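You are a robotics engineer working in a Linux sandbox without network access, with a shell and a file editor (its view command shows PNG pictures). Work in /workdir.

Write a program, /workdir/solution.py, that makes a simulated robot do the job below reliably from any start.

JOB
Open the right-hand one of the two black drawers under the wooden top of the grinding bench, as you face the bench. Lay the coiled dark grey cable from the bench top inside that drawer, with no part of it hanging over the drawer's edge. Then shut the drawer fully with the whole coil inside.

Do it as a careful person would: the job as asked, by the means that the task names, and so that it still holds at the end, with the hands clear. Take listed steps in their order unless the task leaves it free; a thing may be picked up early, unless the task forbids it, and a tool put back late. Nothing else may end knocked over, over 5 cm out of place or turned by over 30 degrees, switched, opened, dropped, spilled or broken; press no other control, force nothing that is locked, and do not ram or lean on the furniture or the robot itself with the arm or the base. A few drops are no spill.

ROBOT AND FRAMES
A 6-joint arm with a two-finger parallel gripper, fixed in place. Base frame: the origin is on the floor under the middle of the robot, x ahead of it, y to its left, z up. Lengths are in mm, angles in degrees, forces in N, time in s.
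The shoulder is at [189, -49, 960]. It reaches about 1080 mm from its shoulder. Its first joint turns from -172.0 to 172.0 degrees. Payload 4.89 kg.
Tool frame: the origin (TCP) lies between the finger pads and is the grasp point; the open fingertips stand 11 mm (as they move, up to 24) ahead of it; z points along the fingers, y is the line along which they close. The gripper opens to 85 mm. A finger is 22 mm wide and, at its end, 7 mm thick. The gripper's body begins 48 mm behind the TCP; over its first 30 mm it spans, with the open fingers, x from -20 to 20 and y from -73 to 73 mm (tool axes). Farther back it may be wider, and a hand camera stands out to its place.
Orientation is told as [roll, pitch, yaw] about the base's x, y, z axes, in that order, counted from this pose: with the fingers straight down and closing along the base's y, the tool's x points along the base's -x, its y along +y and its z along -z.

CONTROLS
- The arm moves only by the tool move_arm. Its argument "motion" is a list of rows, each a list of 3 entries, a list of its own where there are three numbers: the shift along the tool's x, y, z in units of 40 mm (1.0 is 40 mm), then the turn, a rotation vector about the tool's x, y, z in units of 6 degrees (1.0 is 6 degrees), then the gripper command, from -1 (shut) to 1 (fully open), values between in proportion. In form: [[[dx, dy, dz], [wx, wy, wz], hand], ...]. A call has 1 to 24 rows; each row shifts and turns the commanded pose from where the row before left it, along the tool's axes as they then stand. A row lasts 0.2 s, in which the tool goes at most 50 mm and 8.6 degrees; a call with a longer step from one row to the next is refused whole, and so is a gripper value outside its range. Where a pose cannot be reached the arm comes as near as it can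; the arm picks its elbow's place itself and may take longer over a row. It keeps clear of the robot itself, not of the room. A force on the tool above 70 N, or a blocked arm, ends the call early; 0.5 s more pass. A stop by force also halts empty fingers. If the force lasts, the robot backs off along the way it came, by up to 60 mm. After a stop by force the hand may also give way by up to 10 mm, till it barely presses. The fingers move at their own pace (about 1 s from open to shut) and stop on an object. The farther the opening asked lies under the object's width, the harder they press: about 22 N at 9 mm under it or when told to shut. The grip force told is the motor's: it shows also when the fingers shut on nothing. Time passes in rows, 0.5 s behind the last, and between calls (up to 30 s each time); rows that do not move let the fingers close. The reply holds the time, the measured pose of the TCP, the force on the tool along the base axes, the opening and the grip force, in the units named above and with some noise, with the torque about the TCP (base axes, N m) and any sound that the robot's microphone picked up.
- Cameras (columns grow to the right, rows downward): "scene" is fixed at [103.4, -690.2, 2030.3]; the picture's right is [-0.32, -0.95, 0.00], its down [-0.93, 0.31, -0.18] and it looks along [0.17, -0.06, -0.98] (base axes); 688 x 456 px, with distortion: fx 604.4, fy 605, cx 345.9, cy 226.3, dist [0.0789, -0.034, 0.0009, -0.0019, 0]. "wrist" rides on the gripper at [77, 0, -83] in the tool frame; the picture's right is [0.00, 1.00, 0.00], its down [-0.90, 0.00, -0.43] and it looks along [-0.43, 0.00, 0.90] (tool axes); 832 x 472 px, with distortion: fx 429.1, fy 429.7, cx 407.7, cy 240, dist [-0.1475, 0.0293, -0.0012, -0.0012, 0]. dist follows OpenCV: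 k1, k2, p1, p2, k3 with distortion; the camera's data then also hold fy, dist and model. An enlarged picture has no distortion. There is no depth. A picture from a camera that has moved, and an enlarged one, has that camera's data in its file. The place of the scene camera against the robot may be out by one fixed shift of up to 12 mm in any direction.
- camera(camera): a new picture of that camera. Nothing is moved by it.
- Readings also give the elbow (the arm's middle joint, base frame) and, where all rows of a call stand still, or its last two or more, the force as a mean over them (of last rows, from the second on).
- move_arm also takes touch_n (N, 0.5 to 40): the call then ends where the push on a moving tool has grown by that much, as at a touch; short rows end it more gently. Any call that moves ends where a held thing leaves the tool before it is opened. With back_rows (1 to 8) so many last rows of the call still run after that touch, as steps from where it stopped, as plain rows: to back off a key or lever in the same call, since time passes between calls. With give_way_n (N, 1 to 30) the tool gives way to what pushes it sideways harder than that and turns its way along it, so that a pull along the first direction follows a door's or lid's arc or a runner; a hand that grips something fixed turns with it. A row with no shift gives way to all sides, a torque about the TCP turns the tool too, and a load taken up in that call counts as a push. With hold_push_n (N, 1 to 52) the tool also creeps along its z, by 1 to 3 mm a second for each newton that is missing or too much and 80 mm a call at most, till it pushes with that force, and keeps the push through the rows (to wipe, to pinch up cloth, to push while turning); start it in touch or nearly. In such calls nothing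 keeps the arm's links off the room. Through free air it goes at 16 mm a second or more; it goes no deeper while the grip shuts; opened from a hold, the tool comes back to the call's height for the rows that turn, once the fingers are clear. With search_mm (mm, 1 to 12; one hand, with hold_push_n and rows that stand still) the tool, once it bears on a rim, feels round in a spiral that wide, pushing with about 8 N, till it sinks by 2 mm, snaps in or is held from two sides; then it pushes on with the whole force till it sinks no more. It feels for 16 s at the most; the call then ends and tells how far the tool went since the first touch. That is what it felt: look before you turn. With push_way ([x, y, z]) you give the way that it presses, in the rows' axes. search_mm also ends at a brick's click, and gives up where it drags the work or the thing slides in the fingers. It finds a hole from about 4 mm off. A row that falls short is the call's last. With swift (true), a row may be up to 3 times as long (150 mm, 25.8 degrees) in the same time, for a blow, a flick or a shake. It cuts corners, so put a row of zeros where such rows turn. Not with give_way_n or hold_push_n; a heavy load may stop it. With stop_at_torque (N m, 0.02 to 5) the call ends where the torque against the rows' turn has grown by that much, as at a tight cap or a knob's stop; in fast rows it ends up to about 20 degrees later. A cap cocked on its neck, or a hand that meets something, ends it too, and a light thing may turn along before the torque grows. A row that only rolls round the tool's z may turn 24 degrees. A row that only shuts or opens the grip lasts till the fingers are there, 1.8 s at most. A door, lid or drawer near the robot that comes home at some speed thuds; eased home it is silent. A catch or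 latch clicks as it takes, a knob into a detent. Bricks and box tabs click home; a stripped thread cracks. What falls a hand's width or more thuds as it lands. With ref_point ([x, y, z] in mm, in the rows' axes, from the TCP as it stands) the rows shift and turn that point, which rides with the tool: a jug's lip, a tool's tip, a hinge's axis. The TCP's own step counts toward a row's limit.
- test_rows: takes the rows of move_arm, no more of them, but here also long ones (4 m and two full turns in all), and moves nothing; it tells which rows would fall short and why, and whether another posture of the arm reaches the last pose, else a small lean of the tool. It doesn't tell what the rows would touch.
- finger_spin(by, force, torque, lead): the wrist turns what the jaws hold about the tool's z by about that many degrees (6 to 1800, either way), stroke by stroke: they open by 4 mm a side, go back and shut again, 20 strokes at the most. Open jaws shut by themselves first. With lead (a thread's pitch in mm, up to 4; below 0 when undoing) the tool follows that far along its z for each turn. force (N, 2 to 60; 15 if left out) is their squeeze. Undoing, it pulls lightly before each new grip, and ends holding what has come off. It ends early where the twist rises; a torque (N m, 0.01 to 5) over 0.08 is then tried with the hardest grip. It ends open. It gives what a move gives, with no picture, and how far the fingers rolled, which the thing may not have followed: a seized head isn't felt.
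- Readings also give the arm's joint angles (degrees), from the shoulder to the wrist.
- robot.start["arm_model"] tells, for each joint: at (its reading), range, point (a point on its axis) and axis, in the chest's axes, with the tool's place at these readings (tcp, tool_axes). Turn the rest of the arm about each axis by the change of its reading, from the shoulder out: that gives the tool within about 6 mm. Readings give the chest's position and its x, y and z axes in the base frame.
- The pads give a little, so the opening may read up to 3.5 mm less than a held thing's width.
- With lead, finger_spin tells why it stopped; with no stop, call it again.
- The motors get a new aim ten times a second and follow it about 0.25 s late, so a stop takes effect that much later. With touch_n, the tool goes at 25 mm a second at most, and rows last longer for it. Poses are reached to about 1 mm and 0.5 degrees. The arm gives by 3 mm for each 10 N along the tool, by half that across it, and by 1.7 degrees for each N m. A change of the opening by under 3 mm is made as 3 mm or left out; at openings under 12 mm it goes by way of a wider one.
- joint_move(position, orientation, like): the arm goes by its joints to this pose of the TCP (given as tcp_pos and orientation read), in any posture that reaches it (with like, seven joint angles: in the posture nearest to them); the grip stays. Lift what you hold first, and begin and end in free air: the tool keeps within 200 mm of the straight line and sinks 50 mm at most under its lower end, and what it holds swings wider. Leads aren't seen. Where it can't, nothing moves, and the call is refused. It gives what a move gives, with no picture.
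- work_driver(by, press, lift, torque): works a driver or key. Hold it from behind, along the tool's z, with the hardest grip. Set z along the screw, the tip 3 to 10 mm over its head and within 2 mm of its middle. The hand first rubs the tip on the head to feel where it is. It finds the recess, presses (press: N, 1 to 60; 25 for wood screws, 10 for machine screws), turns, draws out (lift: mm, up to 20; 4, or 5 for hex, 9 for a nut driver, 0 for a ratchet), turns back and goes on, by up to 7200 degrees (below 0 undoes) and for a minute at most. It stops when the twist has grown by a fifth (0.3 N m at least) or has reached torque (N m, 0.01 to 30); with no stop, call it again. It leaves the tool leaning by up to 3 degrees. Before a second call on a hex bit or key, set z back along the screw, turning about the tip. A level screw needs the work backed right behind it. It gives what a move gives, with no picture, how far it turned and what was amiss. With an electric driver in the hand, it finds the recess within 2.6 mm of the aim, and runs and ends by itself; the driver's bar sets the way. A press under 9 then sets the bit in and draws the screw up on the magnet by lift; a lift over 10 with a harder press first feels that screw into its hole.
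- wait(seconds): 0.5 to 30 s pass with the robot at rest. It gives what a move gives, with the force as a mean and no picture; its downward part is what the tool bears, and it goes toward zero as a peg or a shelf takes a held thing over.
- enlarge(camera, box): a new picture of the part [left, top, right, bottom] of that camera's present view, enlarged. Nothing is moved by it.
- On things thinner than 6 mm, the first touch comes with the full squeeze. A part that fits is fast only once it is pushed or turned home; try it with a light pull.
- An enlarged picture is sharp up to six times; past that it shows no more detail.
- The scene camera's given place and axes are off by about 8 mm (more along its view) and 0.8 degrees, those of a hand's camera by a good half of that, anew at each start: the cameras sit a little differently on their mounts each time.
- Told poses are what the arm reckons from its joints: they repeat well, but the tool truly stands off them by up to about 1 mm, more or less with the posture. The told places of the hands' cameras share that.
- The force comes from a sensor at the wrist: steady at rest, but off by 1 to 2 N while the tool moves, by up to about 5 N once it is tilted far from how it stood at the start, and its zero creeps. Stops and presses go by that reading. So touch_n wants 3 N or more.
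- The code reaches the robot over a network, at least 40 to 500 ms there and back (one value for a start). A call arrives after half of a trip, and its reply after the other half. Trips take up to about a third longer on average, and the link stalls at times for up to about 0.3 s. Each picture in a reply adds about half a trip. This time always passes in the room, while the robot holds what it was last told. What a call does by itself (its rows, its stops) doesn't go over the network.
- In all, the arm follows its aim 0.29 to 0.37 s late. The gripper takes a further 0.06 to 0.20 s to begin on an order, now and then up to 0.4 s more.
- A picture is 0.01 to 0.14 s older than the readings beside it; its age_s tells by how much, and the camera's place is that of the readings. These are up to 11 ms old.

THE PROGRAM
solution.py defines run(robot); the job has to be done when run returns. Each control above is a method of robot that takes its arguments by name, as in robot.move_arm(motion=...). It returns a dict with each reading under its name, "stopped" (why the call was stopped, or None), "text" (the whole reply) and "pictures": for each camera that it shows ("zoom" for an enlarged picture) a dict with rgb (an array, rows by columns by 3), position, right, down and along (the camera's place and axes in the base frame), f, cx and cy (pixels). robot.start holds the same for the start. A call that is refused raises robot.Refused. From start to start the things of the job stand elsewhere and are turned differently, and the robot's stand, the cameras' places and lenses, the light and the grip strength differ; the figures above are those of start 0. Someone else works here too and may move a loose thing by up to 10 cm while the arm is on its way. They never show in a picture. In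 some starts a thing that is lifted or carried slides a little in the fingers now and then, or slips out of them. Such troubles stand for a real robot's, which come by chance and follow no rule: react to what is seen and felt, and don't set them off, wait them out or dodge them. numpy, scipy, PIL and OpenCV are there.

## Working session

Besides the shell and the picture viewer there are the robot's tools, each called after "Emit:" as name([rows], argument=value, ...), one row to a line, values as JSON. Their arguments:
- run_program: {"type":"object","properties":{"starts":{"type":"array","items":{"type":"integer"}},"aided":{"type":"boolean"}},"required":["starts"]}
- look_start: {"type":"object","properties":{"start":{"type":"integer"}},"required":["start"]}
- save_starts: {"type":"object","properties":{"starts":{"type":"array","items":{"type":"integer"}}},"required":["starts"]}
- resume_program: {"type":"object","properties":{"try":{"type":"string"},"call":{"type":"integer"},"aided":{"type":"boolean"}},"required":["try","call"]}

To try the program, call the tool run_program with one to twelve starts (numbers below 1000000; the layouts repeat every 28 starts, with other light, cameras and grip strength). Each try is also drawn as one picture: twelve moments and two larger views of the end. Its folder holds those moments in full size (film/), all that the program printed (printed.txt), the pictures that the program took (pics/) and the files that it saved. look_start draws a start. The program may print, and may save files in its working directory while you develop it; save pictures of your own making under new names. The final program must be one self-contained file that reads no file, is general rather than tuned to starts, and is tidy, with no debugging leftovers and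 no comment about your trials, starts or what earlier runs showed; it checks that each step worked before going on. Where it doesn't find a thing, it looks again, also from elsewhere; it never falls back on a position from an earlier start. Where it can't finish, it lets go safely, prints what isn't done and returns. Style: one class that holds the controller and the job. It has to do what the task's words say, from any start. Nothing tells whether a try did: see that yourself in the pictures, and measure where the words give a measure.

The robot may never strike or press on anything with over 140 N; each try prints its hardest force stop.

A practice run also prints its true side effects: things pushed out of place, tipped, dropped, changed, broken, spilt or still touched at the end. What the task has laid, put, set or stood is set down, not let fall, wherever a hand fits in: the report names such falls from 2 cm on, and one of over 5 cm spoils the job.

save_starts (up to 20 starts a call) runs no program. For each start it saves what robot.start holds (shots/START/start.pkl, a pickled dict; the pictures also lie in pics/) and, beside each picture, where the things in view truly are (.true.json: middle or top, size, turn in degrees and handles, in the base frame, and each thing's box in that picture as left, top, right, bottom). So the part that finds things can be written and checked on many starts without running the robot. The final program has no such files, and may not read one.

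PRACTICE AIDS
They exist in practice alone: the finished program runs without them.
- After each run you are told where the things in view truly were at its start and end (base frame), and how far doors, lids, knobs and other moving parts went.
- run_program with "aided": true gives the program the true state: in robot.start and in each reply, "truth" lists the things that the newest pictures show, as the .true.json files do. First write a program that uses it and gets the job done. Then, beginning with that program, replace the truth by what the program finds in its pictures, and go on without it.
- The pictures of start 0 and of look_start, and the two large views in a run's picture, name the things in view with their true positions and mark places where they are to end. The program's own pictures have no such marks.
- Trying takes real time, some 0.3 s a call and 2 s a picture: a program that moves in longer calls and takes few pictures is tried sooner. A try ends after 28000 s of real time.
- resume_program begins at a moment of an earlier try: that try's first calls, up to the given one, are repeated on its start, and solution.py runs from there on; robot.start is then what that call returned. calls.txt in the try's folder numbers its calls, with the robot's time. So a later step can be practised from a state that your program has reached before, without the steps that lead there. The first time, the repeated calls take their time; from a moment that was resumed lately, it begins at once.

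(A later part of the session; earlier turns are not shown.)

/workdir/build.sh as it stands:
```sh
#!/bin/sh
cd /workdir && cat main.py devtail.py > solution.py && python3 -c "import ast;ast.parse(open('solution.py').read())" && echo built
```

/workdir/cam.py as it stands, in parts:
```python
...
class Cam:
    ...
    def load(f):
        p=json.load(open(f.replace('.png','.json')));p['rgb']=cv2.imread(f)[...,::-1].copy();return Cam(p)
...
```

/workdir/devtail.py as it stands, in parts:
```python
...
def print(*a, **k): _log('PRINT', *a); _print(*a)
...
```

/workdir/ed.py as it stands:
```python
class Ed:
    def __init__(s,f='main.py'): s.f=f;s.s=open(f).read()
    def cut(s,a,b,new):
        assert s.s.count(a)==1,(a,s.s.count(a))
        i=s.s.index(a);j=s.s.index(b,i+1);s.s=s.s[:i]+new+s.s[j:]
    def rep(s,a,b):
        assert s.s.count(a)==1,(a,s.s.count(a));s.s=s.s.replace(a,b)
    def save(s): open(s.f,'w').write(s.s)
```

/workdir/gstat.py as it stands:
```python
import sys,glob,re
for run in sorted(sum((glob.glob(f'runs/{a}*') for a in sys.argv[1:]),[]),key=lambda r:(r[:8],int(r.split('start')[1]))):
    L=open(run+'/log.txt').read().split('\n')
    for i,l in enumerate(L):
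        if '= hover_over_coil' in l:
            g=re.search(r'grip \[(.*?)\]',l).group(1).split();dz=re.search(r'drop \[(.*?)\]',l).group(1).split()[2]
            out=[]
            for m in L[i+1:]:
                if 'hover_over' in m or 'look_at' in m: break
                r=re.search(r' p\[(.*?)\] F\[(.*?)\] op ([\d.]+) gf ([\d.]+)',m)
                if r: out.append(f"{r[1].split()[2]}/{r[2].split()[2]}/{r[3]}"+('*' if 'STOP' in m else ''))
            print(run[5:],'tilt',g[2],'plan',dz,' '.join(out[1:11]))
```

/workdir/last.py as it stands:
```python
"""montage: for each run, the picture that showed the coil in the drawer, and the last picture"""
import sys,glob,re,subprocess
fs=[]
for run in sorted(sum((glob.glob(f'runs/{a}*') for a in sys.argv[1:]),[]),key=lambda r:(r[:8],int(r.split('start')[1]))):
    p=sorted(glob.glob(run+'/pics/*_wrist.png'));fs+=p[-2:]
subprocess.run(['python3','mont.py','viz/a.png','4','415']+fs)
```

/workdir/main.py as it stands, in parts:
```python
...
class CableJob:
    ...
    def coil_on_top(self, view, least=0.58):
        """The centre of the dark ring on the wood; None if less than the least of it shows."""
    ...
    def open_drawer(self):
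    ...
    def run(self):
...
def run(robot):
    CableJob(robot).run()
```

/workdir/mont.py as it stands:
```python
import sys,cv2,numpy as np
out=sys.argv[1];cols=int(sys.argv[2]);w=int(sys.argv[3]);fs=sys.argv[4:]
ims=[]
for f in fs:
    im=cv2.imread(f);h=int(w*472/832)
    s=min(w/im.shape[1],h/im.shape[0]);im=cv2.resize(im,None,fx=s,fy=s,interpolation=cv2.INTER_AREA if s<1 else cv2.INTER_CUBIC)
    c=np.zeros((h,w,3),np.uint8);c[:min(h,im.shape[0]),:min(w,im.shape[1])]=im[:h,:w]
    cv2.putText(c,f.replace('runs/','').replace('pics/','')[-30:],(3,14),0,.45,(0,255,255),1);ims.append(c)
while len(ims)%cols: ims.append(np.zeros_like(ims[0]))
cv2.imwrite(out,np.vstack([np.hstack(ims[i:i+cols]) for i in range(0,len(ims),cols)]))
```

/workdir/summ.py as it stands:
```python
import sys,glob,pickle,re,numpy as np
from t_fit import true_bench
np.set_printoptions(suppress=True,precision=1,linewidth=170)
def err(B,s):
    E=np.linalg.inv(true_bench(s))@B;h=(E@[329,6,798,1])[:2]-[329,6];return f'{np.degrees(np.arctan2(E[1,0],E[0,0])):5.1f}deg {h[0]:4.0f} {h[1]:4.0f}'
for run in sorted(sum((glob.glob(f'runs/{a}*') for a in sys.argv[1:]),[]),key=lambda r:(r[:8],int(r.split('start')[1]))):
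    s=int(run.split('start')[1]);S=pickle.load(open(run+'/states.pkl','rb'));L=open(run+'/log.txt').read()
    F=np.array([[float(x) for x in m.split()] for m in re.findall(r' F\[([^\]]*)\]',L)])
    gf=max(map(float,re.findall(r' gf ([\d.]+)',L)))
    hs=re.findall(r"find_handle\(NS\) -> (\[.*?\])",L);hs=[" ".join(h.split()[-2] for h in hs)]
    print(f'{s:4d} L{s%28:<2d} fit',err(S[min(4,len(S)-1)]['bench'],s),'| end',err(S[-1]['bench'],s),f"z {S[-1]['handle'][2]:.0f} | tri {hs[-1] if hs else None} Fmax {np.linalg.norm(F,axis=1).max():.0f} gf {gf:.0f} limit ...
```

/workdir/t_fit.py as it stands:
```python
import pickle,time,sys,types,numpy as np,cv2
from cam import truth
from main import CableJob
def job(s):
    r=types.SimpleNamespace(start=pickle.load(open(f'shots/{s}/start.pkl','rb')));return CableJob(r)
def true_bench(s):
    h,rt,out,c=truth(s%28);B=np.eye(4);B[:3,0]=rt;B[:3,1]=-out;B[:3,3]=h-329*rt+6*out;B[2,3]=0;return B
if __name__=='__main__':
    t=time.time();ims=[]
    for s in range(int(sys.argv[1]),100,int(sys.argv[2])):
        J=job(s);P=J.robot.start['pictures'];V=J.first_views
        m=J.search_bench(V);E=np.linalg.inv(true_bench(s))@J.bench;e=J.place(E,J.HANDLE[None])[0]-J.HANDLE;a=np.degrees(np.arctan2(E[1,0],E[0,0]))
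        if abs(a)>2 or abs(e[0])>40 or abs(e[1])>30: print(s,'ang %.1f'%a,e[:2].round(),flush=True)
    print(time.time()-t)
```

```bash
cd /workdir; timeout 60 python3 last.py 023; for s in 2 5 9 13; do echo == $s; grep -E "coil_in_drawer|coil_on_top|hover_over|lay_coil|STOP" runs/023_start$s/log.txt | cut -c1-170 | tail -16; done
```

```text
== 2
  = coil_on_top(NS) -> [236.2 281.5 911. ]  [0.0s] travel 290.0
  = coil_on_top(NS, 0.40) -> [237.1 283.1 911. ]  [0.0s] travel 290.0
  = hover_over_coil([236.2 281.5 911. ]) -> NS grip [216.   1.  24.] c [237.1 283.1 911. ] drop [ 194.6 -135.4  775.5]  [0.4s] travel 290.0
#35 t92 move_arm 20 {'touch_n': 5} p[264.3 234.2 922.9] F[-0.4 -0.   1.4] op 52.4 gf 0.1 q[  53   62   33  106  111 -119] STOP stopped in row 20: the force on the tool ch
  = coil_on_top(NS, 0.40) -> [239.  284.5 911. ]  [0.0s] travel 290.0
  = coil_in_drawer(NS) -> None  [0.0s] travel 290.0
  = coil_on_top(NS) -> [234.9  43.2 911. ]  [0.0s] travel 290.0
  = coil_on_top(NS) -> [234.9  43.7 911. ]  [0.0s] travel 290.0
  = coil_on_top(NS, 0.40) -> [235.7  36.4 911. ]  [0.0s] travel 290.0
  = hover_over_coil([234.9  43.7 911. ]) -> NS grip [96.  1.  0.] c [235.7  36.4 911. ] drop [190.9 -93.  773.1]  [0.4s] travel 290.0
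#55 t128 move_arm 19 {'touch_n': 5} p[179.5  31.  919.9] F[-0.6 -0.1  1.8] op 52.1 gf 0.1 q[ 55  37  73 110  90   5] STOP stopped in row 19: the force on the tool changed
  = coil_on_top(NS, 0.40) -> [238.8  30.8 911. ]  [0.0s] travel 290.0
#62 t143 move_arm 23 {'touch_n': 8} p[189.5 -91.5 772.7] F[ 0.4 -0.4 -2.3] op 26.8 gf 34.7 q[ 57  35 103 139  90  42] STOP stopped in row 23: the force on the tool change
  = lay_coil([96.  1.  0.], P[190.9 -93.  773.1]) -> True  [0.0s] travel 290.0
  = coil_in_drawer(NS) -> [ 239.4 -122.   758.8]  [0.0s] travel 290.0
#80 t192 move_arm 22 {'touch_n': 22} p[325.7  -0.8 799.5] F[ 1.7 -4.9 -2. ] op 11.2 gf 35.4 q[ 43  64 114 256  88  90] STOP stopped in row 18: the force on the tool chang
== 5
  = coil_on_top(NS) -> [279.3 104.7 911. ]  [0.0s] travel 290.0
  = coil_on_top(NS, 0.40) -> [277.5 110.7 911. ]  [0.0s] travel 290.0
  = hover_over_coil([279.3 104.7 911. ]) -> NS grip [192.  -1.   0.] c [277.5 110.7 911. ] drop [ 281.6 -129.   772.8]  [0.4s] travel 290.0
#36 t86 move_arm 19 {'touch_n': 5} p[289.1  56.5 920.9] F[-0.7  0.8  1.6] op 52.1 gf 0.2 q[-89  60  30  91  90  79] STOP stopped in row 19: the force on the tool changed 
  = coil_on_top(NS, 0.40) -> [274.1 112.8 911. ]  [0.0s] travel 290.0
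  = coil_in_drawer(NS) -> None  [0.0s] travel 290.0
  = coil_on_top(NS) -> None  [0.0s] travel 290.0
  = coil_on_top(NS) -> [296.7  38.3 911. ]  [0.0s] travel 290.0
  = coil_on_top(NS, 0.40) -> [297.5  39.  911. ]  [0.0s] travel 290.0
  = hover_over_coil([296.7  38.3 911. ]) -> NS grip [96.  1.  0.] c [297.5  39.  911. ] drop [191.6 -93.  772.8]  [0.4s] travel 290.0
#56 t117 move_arm 19 {'touch_n': 5} p[241.7  33.9 920.8] F[0.5 0.1 1.3] op 52.4 gf 0.0 q[-86  57  37  94  90  -1] STOP stopped in row 19: the force on the tool changed by
  = coil_on_top(NS, 0.40) -> [301.5  34.6 911. ]  [0.0s] travel 290.0
#63 t132 move_arm 23 {'touch_n': 8} p[191.1 -91.7 772.9] F[ 0.   0.  -1.3] op 21.3 gf 44.3 q[-81  49  76 124  91  40] STOP stopped in row 23: the force on the tool change
  = lay_coil([96.  1.  0.], P[191.6 -93.  772.8]) -> True  [0.0s] travel 290.0
  = coil_in_drawer(NS) -> [ 237.1 -122.   758.6]  [0.0s] travel 290.0
#81 t177 move_arm 22 {'touch_n': 22} p[329.4  -2.6 800.3] F[ 6.3 -5.3  4.3] op 11.0 gf 43.8 q[-92  68  91 237  88  90] STOP stopped in row 16: the force on the tool chang
== 9
#10 t26 move_arm 22 {'touch_n': 5} p[329.2  26.8 794. ] F[ 3.5 -2.9  1.7] op 36.5 gf 0.0 q[-95  70  84 226  41  76] STOP stopped in row 21: the force on the tool changed 
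  = coil_on_top(NS) -> [249.6 121.6 911. ]  [0.0s] travel 290.0
  = coil_on_top(NS) -> [244.8 121.5 911. ]  [0.0s] travel 290.0
  = coil_on_top(NS, 0.40) -> [244.3 127.3 911. ]  [0.0s] travel 290.0
  = hover_over_coil([244.8 121.5 911. ]) -> NS grip [228.  -1.   0.] c [244.3 127.3 911. ] drop [375.4 -93.  771.9]  [0.4s] travel 290.0
#41 t94 move_arm 19 {'touch_n': 5} p[286.6  89.8 920.5] F[ 0.6 -0.   1.1] op 52.1 gf 0.4 q[-76  58  35  93  90  10] STOP stopped in row 19: the force on the tool changed 
  = coil_on_top(NS, 0.40) -> [243.  123.5 911. ]  [0.0s] travel 290.0
  = coil_in_drawer(NS) -> [ 269.9 -146.   757.7]  [0.0s] travel 290.0
  = coil_in_drawer(NS, 0.35) -> [ 266.9 -143.   757.7]  [0.0s] travel 290.0
  = hover_over_coil([ 269.9 -146.   757.7]) -> NS grip [48.  1.  8.] c [ 266.9 -143.   757.7] drop [ 183.4 -104.4  773.2]  [1.5s] travel 290.0
#57 t122 move_arm 19 {'touch_n': 5} p[ 226.4 -104.7  768.7] F[-0.7 -0.4  0.2] op 52.1 gf 0.1 q[-81  42  89 122  89   5] STOP stopped in row 19: the force on the tool chan
  = coil_in_drawer(NS, 0.35) -> [ 269.9 -143.   757.7]  [0.0s] travel 290.0
#64 t136 move_arm 23 {'touch_n': 8} p[ 182.9 -105.5  780.3] F[-0.  -0.3 -3.3] op 25.8 gf 23.5 q[-77  39  91 123  92 -17] STOP stopped in row 22: the force on the tool cha
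  = lay_coil([48.  1.  8.], P[ 183.4 -104.4  773.2]) -> True  [0.0s] travel 290.0
  = coil_in_drawer(NS) -> [ 239.9 -131.   757.7]  [0.0s] travel 290.0
#88 t198 move_arm 22 {'touch_n': 22} p[328.9   0.3 799. ] F[ 3.3 -4.2  2.2] op 11.0 gf 23.9 q[-96  69  87 227  40  76] STOP stopped in row 18: the force on the tool chang
== 13
  = coil_on_top(NS) -> [168.8 199.4 911. ]  [0.0s] travel 290.0
  = coil_on_top(NS, 0.40) -> [166.1 205.  911. ]  [0.0s] travel 290.0
  = hover_over_coil([168.8 199.4 911. ]) -> NS grip [132.  -1.  24.] c [166.1 205.  911. ] drop [181.5 -93.7 775.9]  [0.8s] travel 290.0
#38 t102 move_arm 20 {'touch_n': 5} p[128.3 163.2 924. ] F[ 0.3 -1.1  1.1] op 52.4 gf 0.5 q[-69  64  29 103  68 115] STOP stopped in row 20: the force on the tool changed
  = coil_on_top(NS, 0.40) -> [163.3 212.4 911. ]  [0.0s] travel 290.0
  = coil_in_drawer(NS) -> None  [0.0s] travel 290.0
  = coil_on_top(NS) -> None  [0.0s] travel 290.0
  = coil_on_top(NS) -> [212.1  14.7 911. ]  [0.0s] travel 290.0
  = coil_on_top(NS, 0.40) -> [212.1  19.5 911. ]  [0.0s] travel 290.0
  = hover_over_coil([212.1  14.7 911. ]) -> NS grip [72.  1.  0.] c [212.1  19.5 911. ] drop [189.  -93.  773.5]  [0.4s] travel 290.0
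#59 t143 move_arm 19 {'touch_n': 5} p[159.   38.2 921. ] F[-0.4 -0.4  1.6] op 52.4 gf 0.0 q[-69  50  51 101  90  -6] STOP stopped in row 19: the force on the tool changed
  = coil_on_top(NS, 0.40) -> [208.2  22.5 911. ]  [0.0s] travel 290.0
#66 t159 move_arm 23 {'touch_n': 8} p[189.3 -91.8 773.6] F[ 0.5 -1.2 -2.7] op 25.7 gf 28.5 q[-75  44  87 130  90   0] STOP stopped in row 23: the force on the tool change
  = lay_coil([72.  1.  0.], P[189.  -93.  773.5]) -> True  [0.0s] travel 290.0
  = coil_in_drawer(NS) -> [ 237.5 -119.   759.3]  [0.0s] travel 290.0
#85 t213 move_arm 22 {'touch_n': 22} p[327.2  -0.7 799.9] F[ 1.2 -3.  -2.3] op 11.2 gf 28.8 q[-92  71  79 223  44  78] STOP stopped in row 17: the force on the tool chang
```

View /workdir/viz/a.png

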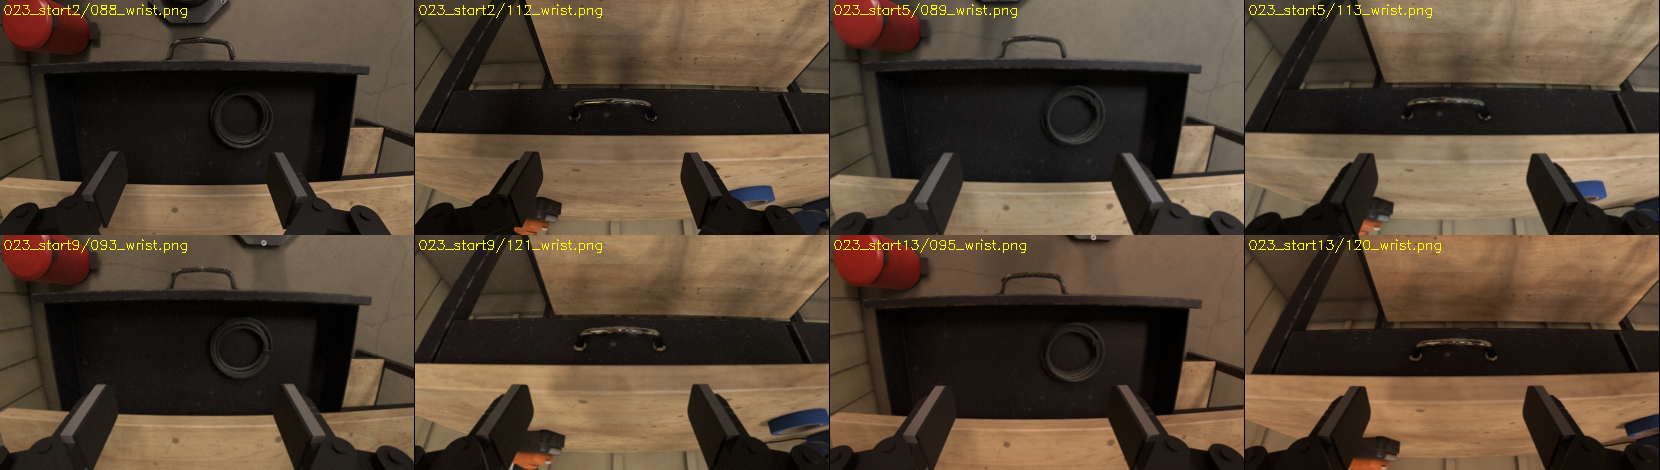

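```bash
cd /workdir; cat > /tmp/e4.py <<'EOF'
import sys; sys.path.insert(0,'/workdir')
from ed import Ed
e=Ed()
e.rep('''self.DRAWER[2, 0, X] - 60, 110])''','''self.DRAWER[2, 0, X] - 60, 130])''')
e.rep('''        self.top_views = self.top_views[:2]
''','''        self.top_views, centre = self.top_views[:2], None
''')
e.rep('''            centre = self.coil_on_top(self.top_views[-1])
            if centre is not None and len''','''            sighting = self.coil_on_top(self.top_views[-1])
            centre = centre if sighting is None else sighting
            if centre is not None and len''')
e.rep('''        centre = None
        if self.coil_state != "untouched":
''','''        self.open_drawer()
        centre = None
        if self.coil_state != "untouched":
''')
e.save()
EOF
python3 /tmp/e4.py; ./build.sh
```

```text
built
```

Emit:
run_program(starts=[140,141,143,147,149,151,154,155,158,159,161,165])

```text
start 140: the program ran to its end; ended at 161 s after 65 calls; force stops 0; side effects: none; picture: runs/024_start140/film.png
truly, at the start (base frame, mm): right grinding bench drawer middle [431.0, -967.0, 778.0], slid to 0.0 (shut 0.0, open 415.0); coiled grey lead middle [399.0, -870.0, 911.0], turned -107.0 degrees; masking tape middle [578.0, -719.0, 912.0], turned 45.0 degrees
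truly, at the end (base frame, mm): right grinding bench drawer middle [431.0, -967.0, 778.0], slid to -0.0 (shut 0.0, open 415.0); masking tape middle [578.0, -719.0, 912.0], turned 45.0 degrees
truly, parts that move: right grinding bench drawer slides from 0 (shut) to 415 (open) mm: 0 at the start, 0 to 288.4 on the way, -0 at the end
The coil lies in the right-hand drawer, and the drawer is shut.

start 141: the program ran to its end; ended at 143 s after 60 calls; force stops 0; side effects: none; picture: runs/024_start141/film.png
truly, at the start (base frame, mm): right grinding bench drawer middle [829.0, 488.0, 778.0], slid to 0.0 (shut 0.0, open 415.0); coiled grey lead middle [675.0, 710.0, 911.0], turned 40.0 degrees; masking tape middle [550.0, 505.0, 912.0], turned 180.0 degrees; hand brush middle [100.0, 420.0, 939.0], turned -175.0 degrees
truly, at the end (base frame, mm): right grinding bench drawer middle [829.0, 488.0, 778.0], slid to 0.0 (shut 0.0, open 415.0); masking tape middle [550.0, 505.0, 912.0], turned 180.0 degrees; cordless drill middle [1004.0, 551.0, 1011.0], turned -160.0 degrees
truly, parts that move: right grinding bench drawer slides from 0 (shut) to 415 (open) mm: 0 at the start, 0 to 287.4 on the way, 0 at the end
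The coil lies in the right-hand drawer, and the drawer is shut.

start 143: the program ran to its end; ended at 154 s after 67 calls; force stops 0; side effects: none; picture: runs/024_start143/film.png
truly, at the start (base frame, mm): right grinding bench drawer middle [888.0, -329.0, 778.0], slid to 0.0 (shut 0.0, open 415.0); coiled grey lead middle [992.0, -191.0, 911.0], turned 143.0 degrees
truly, at the end (base frame, mm): right grinding bench drawer middle [888.0, -329.0, 778.0], slid to 0.0 (shut 0.0, open 415.0)
truly, parts that move: right grinding bench drawer slides from 0 (shut) to 415 (open) mm: 0 at the start, 0 to 286.8 on the way, 0 at the end
The coil lies in the right-hand drawer, and the drawer is shut.

start 147: the program ran to its end; ended at 202 s after 75 calls; force stops 0; side effects: none; picture: runs/024_start147/film.png
truly, at the start (base frame, mm): right grinding bench drawer middle [396.0, -932.0, 778.0], slid to 0.0 (shut 0.0, open 415.0); coiled grey lead middle [455.0, -688.0, 911.0], turned -133.0 degrees
truly, at the end (base frame, mm): right grinding bench drawer middle [396.0, -932.0, 778.0], slid to 0.0 (shut 0.0, open 415.0)
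truly, parts that move: right grinding bench drawer slides from 0 (shut) to 415 (open) mm: 0 at the start, 0 to 288.9 on the way, 0 at the end
The coil lies in the right-hand drawer, and the drawer is shut.

start 149: the program ran to its end; ended at 188 s after 78 calls; force stops 0; side effects: none; picture: runs/024_start149/film.png
truly, at the start (base frame, mm): right grinding bench drawer middle [431.0, -896.0, 778.0], slid to 0.0 (shut 0.0, open 415.0); coiled grey lead middle [450.0, -795.0, 911.0], turned 14.0 degrees
truly, at the end (base frame, mm): right grinding bench drawer middle [431.0, -896.0, 778.0], slid to -0.0 (shut 0.0, open 415.0)
truly, parts that move: right grinding bench drawer slides from 0 (shut) to 415 (open) mm: 0 at the start, 0 to 287.7 on the way, -0 at the end
The coil lies in the right-hand drawer, and the drawer is shut.

start 151: the program ran to its end; ended at 179 s after 65 calls; force stops 0; side effects: none; picture: runs/024_start151/film.png
truly, at the start (base frame, mm): right grinding bench drawer middle [790.0, 325.0, 778.0], slid to 0.0 (shut 0.0, open 415.0); coiled grey lead middle [834.0, 443.0, 911.0], turned -117.0 degrees
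truly, at the end (base frame, mm): right grinding bench drawer middle [790.0, 325.0, 778.0], slid to 0.0 (shut 0.0, open 415.0); masking tape middle [603.0, 457.0, 912.0], turned 135.0 degrees; cordless drill middle [959.0, 246.0, 1011.0], turned 155.0 degrees
truly, parts that move: right grinding bench drawer slides from 0 (shut) to 415 (open) mm: 0 at the start, 0 to 287.8 on the way, 0 at the end
The coil lies in the right-hand drawer, and the drawer is shut.

start 154: the program ran to its end; ended at 184 s after 79 calls; force stops 0; side effects: none; picture: runs/024_start154/film.png
truly, at the start (base frame, mm): right grinding bench drawer middle [395.0, -932.0, 778.0], slid to 0.0 (shut 0.0, open 415.0); coiled grey lead middle [478.0, -793.0, 911.0], turned 103.0 degrees
truly, at the end (base frame, mm): right grinding bench drawer middle [395.0, -932.0, 778.0], slid to 0.0 (shut 0.0, open 415.0)
truly, parts that move: right grinding bench drawer slides from 0 (shut) to 415 (open) mm: 0 at the start, 0 to 287.9 on the way, 0 at the end
The coil lies in the right-hand drawer, and the drawer is shut.

start 155: the program ran to its end; ended at 165 s after 67 calls; force stops 0; side effects: none; picture: runs/024_start155/film.png
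truly, at the start (base frame, mm): right grinding bench drawer middle [678.0, -507.0, 778.0], slid to 0.0 (shut 0.0, open 415.0); coiled grey lead middle [813.0, -491.0, 911.0], turned -2.0 degrees; cordless drill middle [599.0, -676.0, 1011.0], turned 65.0 degrees
truly, at the end (base frame, mm): right grinding bench drawer middle [678.0, -507.0, 778.0], slid to 0.0 (shut 0.0, open 415.0); cordless drill middle [599.0, -676.0, 1011.0], turned 65.0 degrees
truly, parts that move: right grinding bench drawer slides from 0 (shut) to 415 (open) mm: 0 at the start, 0 to 286.1 on the way, 0 at the end
The coil lies in the right-hand drawer, and the drawer is shut.

start 158: the program ran to its end; ended at 180 s after 67 calls; force stops 0; side effects: none; picture: runs/024_start158/film.png
truly, at the start (base frame, mm): right grinding bench drawer middle [820.0, -649.0, 778.0], slid to 0.0 (shut 0.0, open 415.0); coiled grey lead middle [703.0, -613.0, 911.0], turned 138.0 degrees
truly, at the end (base frame, mm): right grinding bench drawer middle [820.0, -649.0, 778.0], slid to 0.0 (shut 0.0, open 415.0); masking tape middle [963.0, -398.0, 912.0], turned 45.0 degrees; cordless drill middle [740.0, -817.0, 1011.0], turned 65.0 degrees
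truly, parts that move: right grinding bench drawer slides from 0 (shut) to 415 (open) mm: 0 at the start, 0 to 287.2 on the way, 0 at the end
The coil lies in the right-hand drawer, and the drawer is shut.

start 159: the program ran to its end; ended at 163 s after 65 calls; force stops 0; side effects: none; picture: runs/024_start159/film.png
truly, at the start (base frame, mm): right grinding bench drawer middle [431.0, -967.0, 778.0], slid to 0.0 (shut 0.0, open 415.0); coiled grey lead middle [440.0, -832.0, 911.0], turned -117.0 degrees
truly, at the end (base frame, mm): right grinding bench drawer middle [431.0, -967.0, 778.0], slid to 0.0 (shut 0.0, open 415.0); masking tape middle [527.0, -668.0, 912.0], turned 45.0 degrees
truly, parts that move: right grinding bench drawer slides from 0 (shut) to 415 (open) mm: 0 at the start, 0 to 287.9 on the way, 0 at the end
The coil lies in the right-hand drawer, and the drawer is shut.

start 161: the program ran to its end; ended at 209 s after 82 calls; force stops 0; side effects: none; picture: runs/024_start161/film.png
truly, at the start (base frame, mm): right grinding bench drawer middle [396.0, -861.0, 778.0], slid to 0.0 (shut 0.0, open 415.0); coiled grey lead middle [340.0, -753.0, 911.0], turned 115.0 degrees
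truly, at the end (base frame, mm): right grinding bench drawer middle [396.0, -861.0, 778.0], slid to -0.0 (shut 0.0, open 415.0); masking tape middle [510.0, -581.0, 912.0], turned 45.0 degrees
truly, parts that move: right grinding bench drawer slides from 0 (shut) to 415 (open) mm: 0 at the start, 0 to 287.2 on the way, -0 at the end
Trouble while trying to open the drawer: no clear way leads to the drawer.
The coil lies in the right-hand drawer, and the drawer is shut.

start 165: the program ran to its end; ended at 158 s after 65 calls; force stops 0; side effects: none; picture: runs/024_start165/film.png
truly, at the start (base frame, mm): right grinding bench drawer middle [879.0, 638.0, 778.0], slid to 0.0 (shut 0.0, open 415.0); coiled grey lead middle [610.0, 789.0, 911.0], turned -131.0 degrees; hand brush middle [150.0, 570.0, 939.0], turned -175.0 degrees; masking tape middle [495.0, 600.0, 912.0], turned 180.0 degrees
truly, at the end (base frame, mm): right grinding bench drawer middle [879.0, 638.0, 778.0], slid to 0.0 (shut 0.0, open 415.0); cordless drill middle [1054.0, 702.0, 1011.0], turned -160.0 degrees
truly, parts that move: right grinding bench drawer slides from 0 (shut) to 415 (open) mm: 0 at the start, 0 to 284.9 on the way, 0 at the end; bench grinder wheels turns from 0 (shut) to 180 (open) degrees: 0 at the start, 0 to 0 on the way, 0 at the end; bench grinder switch turns from -7 (shut) to 7 (open) degrees: -7 at the start, -7 to -7 on the way, -7 at the end; left grinding bench drawer slides from 0 (shut) to 415 (open) mm: 0 at the start, 0 to 0 on the way, 0 at the end
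The coil lies in the right-hand drawer, and the drawer is shut.
```

```bash
cd /workdir; timeout 60 python3 last.py 024; timeout 100 python3 summ.py 024; timeout 60 python3 gstat.py 024; grep -B14 -A14 "no clear way" runs/024_start161/log.txt | cut -c1-200 | head -70
```

```text
 140 L0  fit   1.0deg   13   -3 | end   1.0deg   -3    1 z 798 | tri 12. 1. 0. Fmax 11 gf 43 limit 0 exc 0
 141 L1  fit   0.1deg   -7   24 | end   0.2deg   -1    1 z 799 | tri 798. -1.5 -0.5 Fmax 8 gf 28 limit 0 exc 0
 143 L3  fit  -0.2deg    2   -9 | end  -0.0deg   -2    2 z 799 | tri 798. 2. 1.5 Fmax 8 gf 21 limit 0 exc 0
 147 L7  fit   0.3deg    7   -7 | end   0.3deg   -6    2 z 798 | tri 798. 0.5 1. Fmax 11 gf 37 limit 0 exc 0
 149 L9  fit  -1.2deg  -11   -7 | end  -0.1deg    0    2 z 798 | tri 798. 3.5 3. Fmax 9 gf 29 limit 0 exc 0
 151 L11 fit  -0.9deg   25    1 | end  -0.7deg    1    2 z 798 | tri 798. 2.5 2. Fmax 7 gf 22 limit 0 exc 0
 154 L14 fit   0.1deg    1   -0 | end   0.2deg   -3    2 z 798 | tri 798. 5. 4.5 Fmax 17 gf 35 limit 0 exc 0
 155 L15 fit  -0.8deg   20   -0 | end   0.0deg   -2    1 z 799 | tri 798. 2.5 2. Fmax 9 gf 20 limit 0 exc 0
 158 L18 fit  -0.5deg   24   -8 | end  -0.2deg   -0    2 z 797 | tri 798. 3.5 3.5 Fmax 7 gf 26 limit 0 exc 0
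 159 L19 fit  -0.1deg   23  -21 | end  -0.5deg   -3    1 z 797 | tri 798. -1. -1.5 Fmax 12 gf 27 limit 0 exc 0
 161 L21 fit   0.3deg   -3  -13 | end  -0.1deg   -4    0 z 798 | tri 798. 3.5 3. Fmax 9 gf 43 limit 0 exc 2
 165 L25 fit   0.2deg    5   -4 | end   0.3deg    0   -1 z 799 | tri 798. 799. 799. Fmax 12 gf 20 limit 0 exc 0
024_start140 tilt 8. plan 773.7 921.8/1.2/52.0* 926.8/-0.2/52.0 927./10./26.9 995.4/-3.5/26.9 999.1/-3.5/26.9 898.6/-3.3/26.9 773.8/-2.4/26.9* 773.8/-0.3/41.9 1000.1/-0.2/41.9 1000./-0.2/85.1
024_start141 tilt 24. plan 774.8 923.2/0./52.3* 928.2/-1.1/52.3 929.8/2.7/22.1 996.8/-4.5/21.6 999.3/-4.3/21.6 898.6/-3.7/21.6 776.9/-2./21.6* 776.9/-0.8/42.0 999.4/-0.7/42.0 999.4/-0.7/85.2
024_start143 tilt 16. plan 774.4 922.8/0.9/52.5* 928.1/-0.6/52.5 928.5/0.1/23.1 996.9/-4.1/21.7 1000./-3./21.7 899.9/-2.7/21.7 778.2/-3.2/21.7* 778.1/-0.5/42.3 1000.2/0./42.3 1000.1/0./85.0
024_start147 tilt 0. plan 772.3 920.2/0.9/52.4* 925.7/-0.6/52.4 926.1/0.7/21.6 995./-3.9/21.6 999.7/-3.1/21.6 897.6/-3.5/21.6 773.4/-1.1/21.6* 773.4/0./42.4 1000.7/-0.3/42.8 1000.6/-0.5/85.2
024_start149 tilt 0. plan 772.2 920.9/0.8/52.5* 925.8/-0.8/52.5 926./-0.4/21.8 994.4/-3.7/21.8 999./-3.7/21.8 896./-2.8/21.8 773.2/-1.4/21.1* 773.2/-0.1/41.6 1000.5/-0.8/41.6 1000.2/-0.3/85.1
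024_start151 tilt 0. plan 771.9 920.7/0.5/52.4* 926./-0.1/52.4 926.4/0.3/26.5 994.4/-3.7/26.5 1000.1/-3.5/25.9 897./-3.3/25.9 773.1/-1.6/25.9* 773.5/0.1/42.5 1000./-0.8/42.5 999.7/-0.5/85.1
024_start154 tilt 0. plan 771.9 920.5/1.2/52.4* 925.4/-0.7/52.4 926.1/-0.6/26.8 994.4/-3.9/26.8 998.9/-3.7/26.8 896.2/-3.2/26.8 780./-3.8/26.8* 783./-4.7/26.8 783.8/-3.8/26.8 773.2/15.2/26.8
024_start155 tilt 0. plan 772.9 920.2/1.9/52.5* 925.3/1.5/52.5 925.4/0.8/21.7 995.5/-3./21.7 999.3/-2.8/21.7 897.4/-2./21.7 772.5/-0.9/21.3* 772.6/1.2/42.0 1000.8/1./42.0 1000.6/1.1/85.0
024_start158 tilt 0. plan 771.3 919.3/1.1/52.4* 924.6/0./52.4 924.6/-0.4/24.7 994.2/-4./24.7 999.1/-3.3/24.7 895.8/-3.1/24.7 771.6/-2.4/24.7* 771.7/-0.1/42.2 999.6/-0.5/42.2 999.3/-0.4/85.1
024_start159 tilt 0. plan 771.6 919.4/0.9/52.5* 924.3/-0.1/52.5 924.4/0.3/22.5 994.8/-3.5/21.6 999.7/-3.4/21.6 896.1/-2.8/21.6 778.8/-3.6/21.6* 781.9/-3.3/21.6 781.9/-3.7/21.6 772.1/10.8/21.6
024_start161 tilt 0. plan 773. 920.3/1.5/52.4* 925.5/0.5/52.4 925.9/0.9/22.7 994.5/-2.9/22.4 999.8/-3./22.4 897.8/-3.1/22.4 772.7/-1.4/22.4* 772.7/1./41.7 1000.3/0.4/41.7 1000.2/0.4/85.1
024_start165 tilt 16. plan 776.6 923.4/0.5/52.1* 928.4/-0.2/52.1 928.5/-0.3/28.0 997.4/-3.9/27.3 999.6/-3.8/26.9 901./-3.6/26.9 775.6/-2.2/27.3* 775.7/-0.5/41.6 1000.2/-0.3/41.6 1000.3/0.1/85.0
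#15 t39 move_arm 13 {'touch_n': 40} p[328.5 -22.  799.2] F[-0.5  7.7  2.4] op 11.2 gf 43.3 q[-102   66   99  234   35   73]
#16 t41 move_arm 3 {'touch_n': 25} p[328.6 -51.3 799.3] F[0.5 7.1 0.8] op 11.2 gf 42.7 q[-105   65  104  235   33   71]
#17 t44 move_arm 6 {'touch_n': 25} p[ 328.4 -104.2  799.3] F[ 1.1  6.7 -0.1] op 11.2 gf 42.7 q[-110   63  111  237   28   66]
  = slide_drawer([78.  0.  1.  0.], 106.07) -> None  [0.0s] travel 106.1
#18 t46 move_arm 1  p[ 328.4 -104.2  799.3] F[ 0.4  2.1 -0.2] op 30.5 gf 0.2 q[-110   63  111  237   28   66]
#19 t50 move_arm 14 {'touch_n': 12} p[ 328.4 -105.4  800.2] F[ 0.8  1.6 -0.5] op 30.5 gf 0.1 q[-109   56  116  222   32   55]
#20 t52 move_arm 1  p[ 328.4 -105.4  800.2] F[0.8 1.9 0.3] op 11.2 gf 43.1 q[-109   56  116  222   32   55]
  = change_grip([78.  0.  1.  0.], [70.  0.  1.  0.]) -> None  [0.0s] travel 106.1
#21 t55 move_arm 6 {'touch_n': 25} p[ 328.6 -162.5  800.2] F[1.  6.6 0. ] op 11.2 gf 42.8 q[-116   54  124  219   27   46]
  = slide_drawer([70.  0.  1.  0.], 165.00) -> None  [0.0s] travel 165.0
#22 t57 move_arm 1  p[ 328.6 -162.6  800.2] F[0.3 1.7 0. ] op 36.7 gf 0.0 q[-116   54  124  219   27   46]
#23 t59 move_arm 4  p[ 328.6 -208.9  817.3] F[ 0.8  2.4 -1.3] op 36.7 gf 0.1 q[-122   49  131  212   24   34]
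  = leave_drawer() -> None  [0.0s] travel 165.0
  = drawer_legs([290.00, 270.00, 255.00, 240.00]) -> [[[   0.    0.   -1. -110.], 290.00]]  [0.3s] travel 165.0
  ! take_drawer: RuntimeError no clear way leads to the drawer
  ! open_drawer: RuntimeError no clear way leads to the drawer
PRINT Trouble while trying to open the drawer: no clear way leads to the drawer.
  = let_go() -> None  [0.0s] travel 165.0
#24 t68 move_arm 13  p[ 653.4 -304.4  666.6] F[-0.   0.8  0.5] op 50.7 gf 0.1 q[-124   59   83  153   71   48]
#25 t72 move_arm 17  p[ 464.3 -119.7 1135.3] F[-0.1 -0.   0.5] op 50.7 gf 0.1 q[-95  32  51  86 101 -36]
#26 t74 move_arm 4  p[ 332.4 -105.1 1132.3] F[ 0.1 -0.1  0.8] op 50.7 gf 0.1 q[-87  30  52  73  98 -41]
#27 t76 move_arm 1  p[ 332.7 -105.1 1132.2] F[-0.4 -0.1  0.5] op 85.1 gf 0.0 q[-87  30  52  72  98 -41]
#28 camera {'camera': 'wrist'}
  = look_at([328.65, -61.50, 800], 440, 13) -> NS  [0.5s] travel 165.0
  = drawer_travel(NS) -> 162.00  [0.0s] travel 165.0
  = drawer_legs([290.00, 270.00, 255.00, 240.00]) -> [[[   0.    0.   -1. -110.], 290.00]]  [0.2s] travel 165.0
#29 t80 move_arm 13  p[ 218.5 -107.9  900.1] F[0.1 0.4 0.2] op 50.4 gf 0.1 q[ -83   22  100  123   90 -128]
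#30 t84 move_arm 10 {'touch_n': 8} p[ 219.  -107.4  852.6] F[0.3 0.1 0.2] op 50.4 gf 0.1 q[ -83   26  103  129   90 -128]
#31 t86 move_arm 1  p[ 219.  -106.7  852.7] F[-0.6  2.7  0.9] op 22.1 gf 42.5 q[ -83   26  103  129   90 -128]
  = take_drawer([   0.    0.   -1. -110.]) -> None  [0.0s] travel 165.0
#32 t89 move_arm 7 {'touch_n': 25} p[ 218.7 -168.8  852.7] F[-0.9  5.2  0.4] op 22.1 gf 42.6 q[ -87   20  112  133   90 -132]
```

View /workdir/viz/a.png

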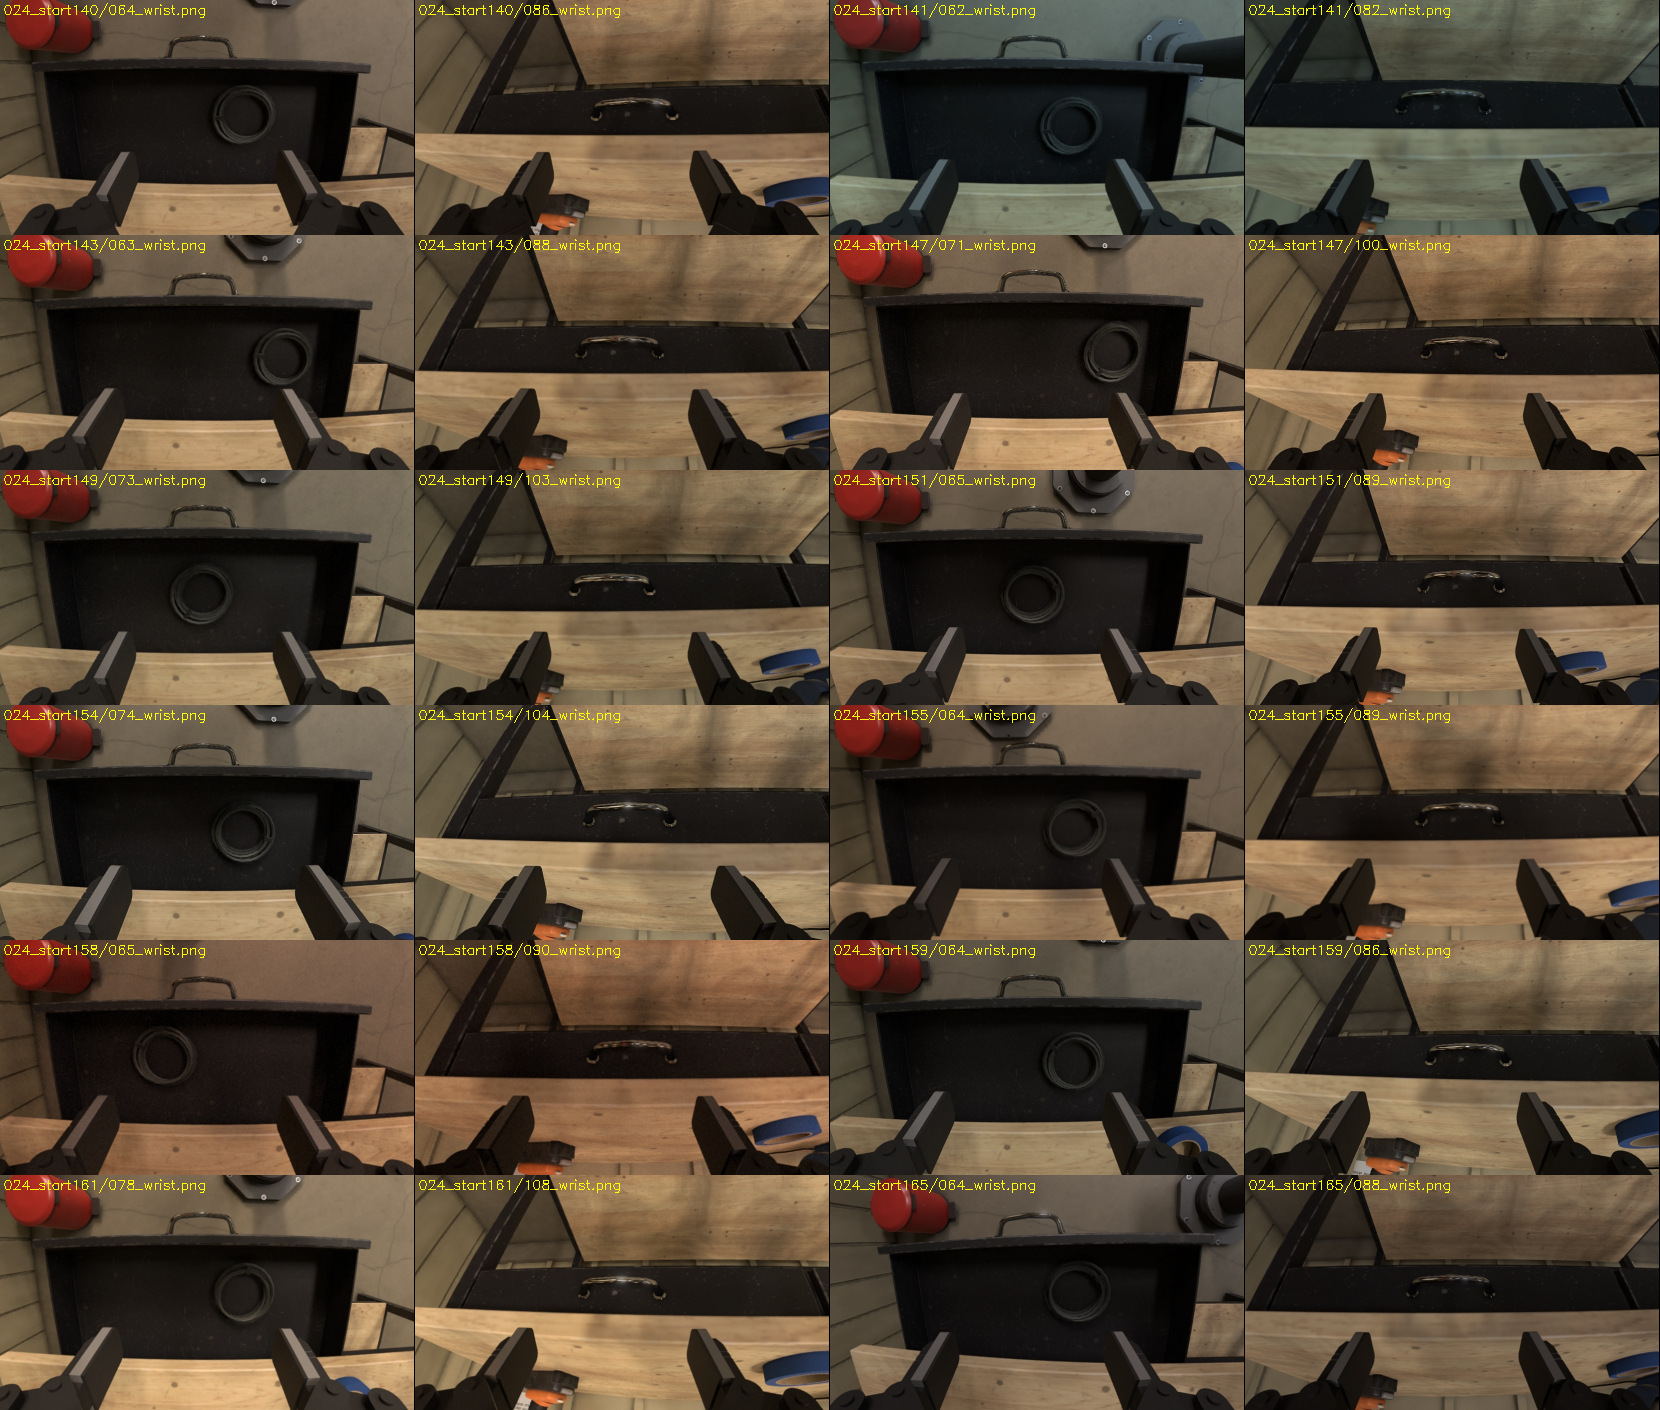

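```bash
cd /workdir; cat > /tmp/q.py <<'EOF'
import sys; sys.path.insert(0,'/workdir')
import json,glob,numpy as np,collections
from t_fit import true_bench
np.set_printoptions(suppress=True,precision=0,linewidth=170)
D=collections.defaultdict(list)
for s in range(28):
    B=np.linalg.inv(true_bench(s))
    for f in glob.glob(f'shots/{s}/pics/*.true.json'):
        for t in json.load(open(f))['things']:
            c=t.get('centre') or t.get('top') or t.get('middle')
            if c is None: continue
            D[t['name']].append(np.r_[(B@np.r_[c,1])[:3], t.get('size',[0,0,0])])
for k,v in D.items():
    v=np.array(v);print(k,len(v),'min',v.min(0),'max',v.max(0))
EOF
timeout 100 python3 /tmp/q.py; sed -n '/^#2[3-6] /p' runs/024_start161/log.txt | cut -c1-160
```

```text
right grinding bench drawer 56 min [329. 188. 778.   0.   0.   0.] max [329. 188. 778.   0.   0.   0.]
coiled grey lead 56 min [ 34.  52. 911. 154. 154.  28.] max [386. 440. 911. 154. 154.  28.]
masking tape 6 min [-55.  45. 912. 112. 112.  25.] max [103. 150. 912. 112. 112.  25.]
cordless drill 4 min [ 504.  251. 1011.  186.   75.  222.] max [ 504.  252. 1011.  186.   75.  222.]
hand brush 2 min [-400.  120.  939.  284.   36.   78.] max [-400.  120.  939.  284.   36.   78.]
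bench grinder switch 2 min [-400.  305.  928.    0.    0.    0.] max [-400.  305.  928.    0.    0.    0.]
#23 t59 move_arm 4  p[ 328.6 -208.9  817.3] F[ 0.8  2.4 -1.3] op 36.7 gf 0.1 q[-122   49  131  212   24   34]
#24 t68 move_arm 13  p[ 653.4 -304.4  666.6] F[-0.   0.8  0.5] op 50.7 gf 0.1 q[-124   59   83  153   71   48]
#25 t72 move_arm 17  p[ 464.3 -119.7 1135.3] F[-0.1 -0.   0.5] op 50.7 gf 0.1 q[-95  32  51  86 101 -36]
#26 t74 move_arm 4  p[ 332.4 -105.1 1132.3] F[ 0.1 -0.1  0.8] op 50.7 gf 0.1 q[-87  30  52  73  98 -41]
```

View /workdir/runs/024_start161/film.png

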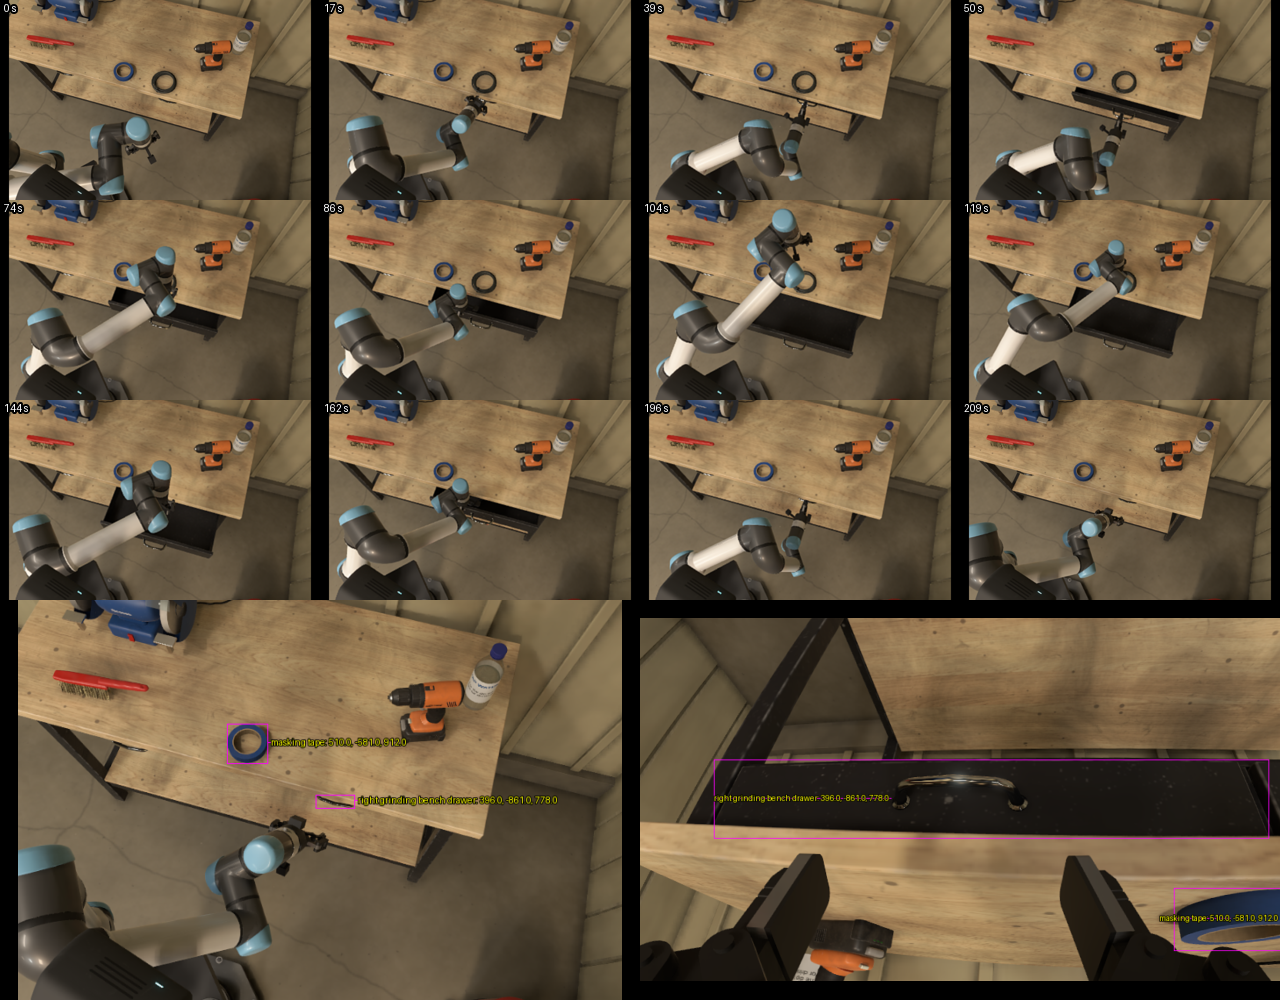

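```bash
cd /workdir; cat > /tmp/q.py <<'EOF'
import sys; sys.path.insert(0,'/workdir')
import json,glob,numpy as np,cv2
from t_fit import true_bench
from cam import Cam
np.set_printoptions(suppress=True,precision=0,linewidth=170)
best=[]
for s in range(28):
    c=Cam.load(f'shots/{s}/pics/000_scene.png');r=c.rgb.astype(float)
    m=((r[...,0]>2.2*r[...,1])&(r[...,0]>60)).astype(np.uint8)
    n,l,st,ce=cv2.connectedComponentsWithStats(m)
    if n>1:
        k=1+st[1:,4].argmax();best.append((st[k,4],s))
best.sort(reverse=True);print(best[:8])
import subprocess
subprocess.run(['python3','mont.py','viz/a.png','2','688']+[f'shots/{s}/pics/000_scene.png' for _,s in best[:3]]+['runs/024_start165/pics/064_wrist.png'])
EOF
timeout 100 python3 /tmp/q.py
```

```text
[(np.int32(8749), 5), (np.int32(7910), 10), (np.int32(7757), 3), (np.int32(7487), 22), (np.int32(6083), 14), (np.int32(5393), 1), (np.int32(5322), 8), (np.int32(2196), 9)]
```

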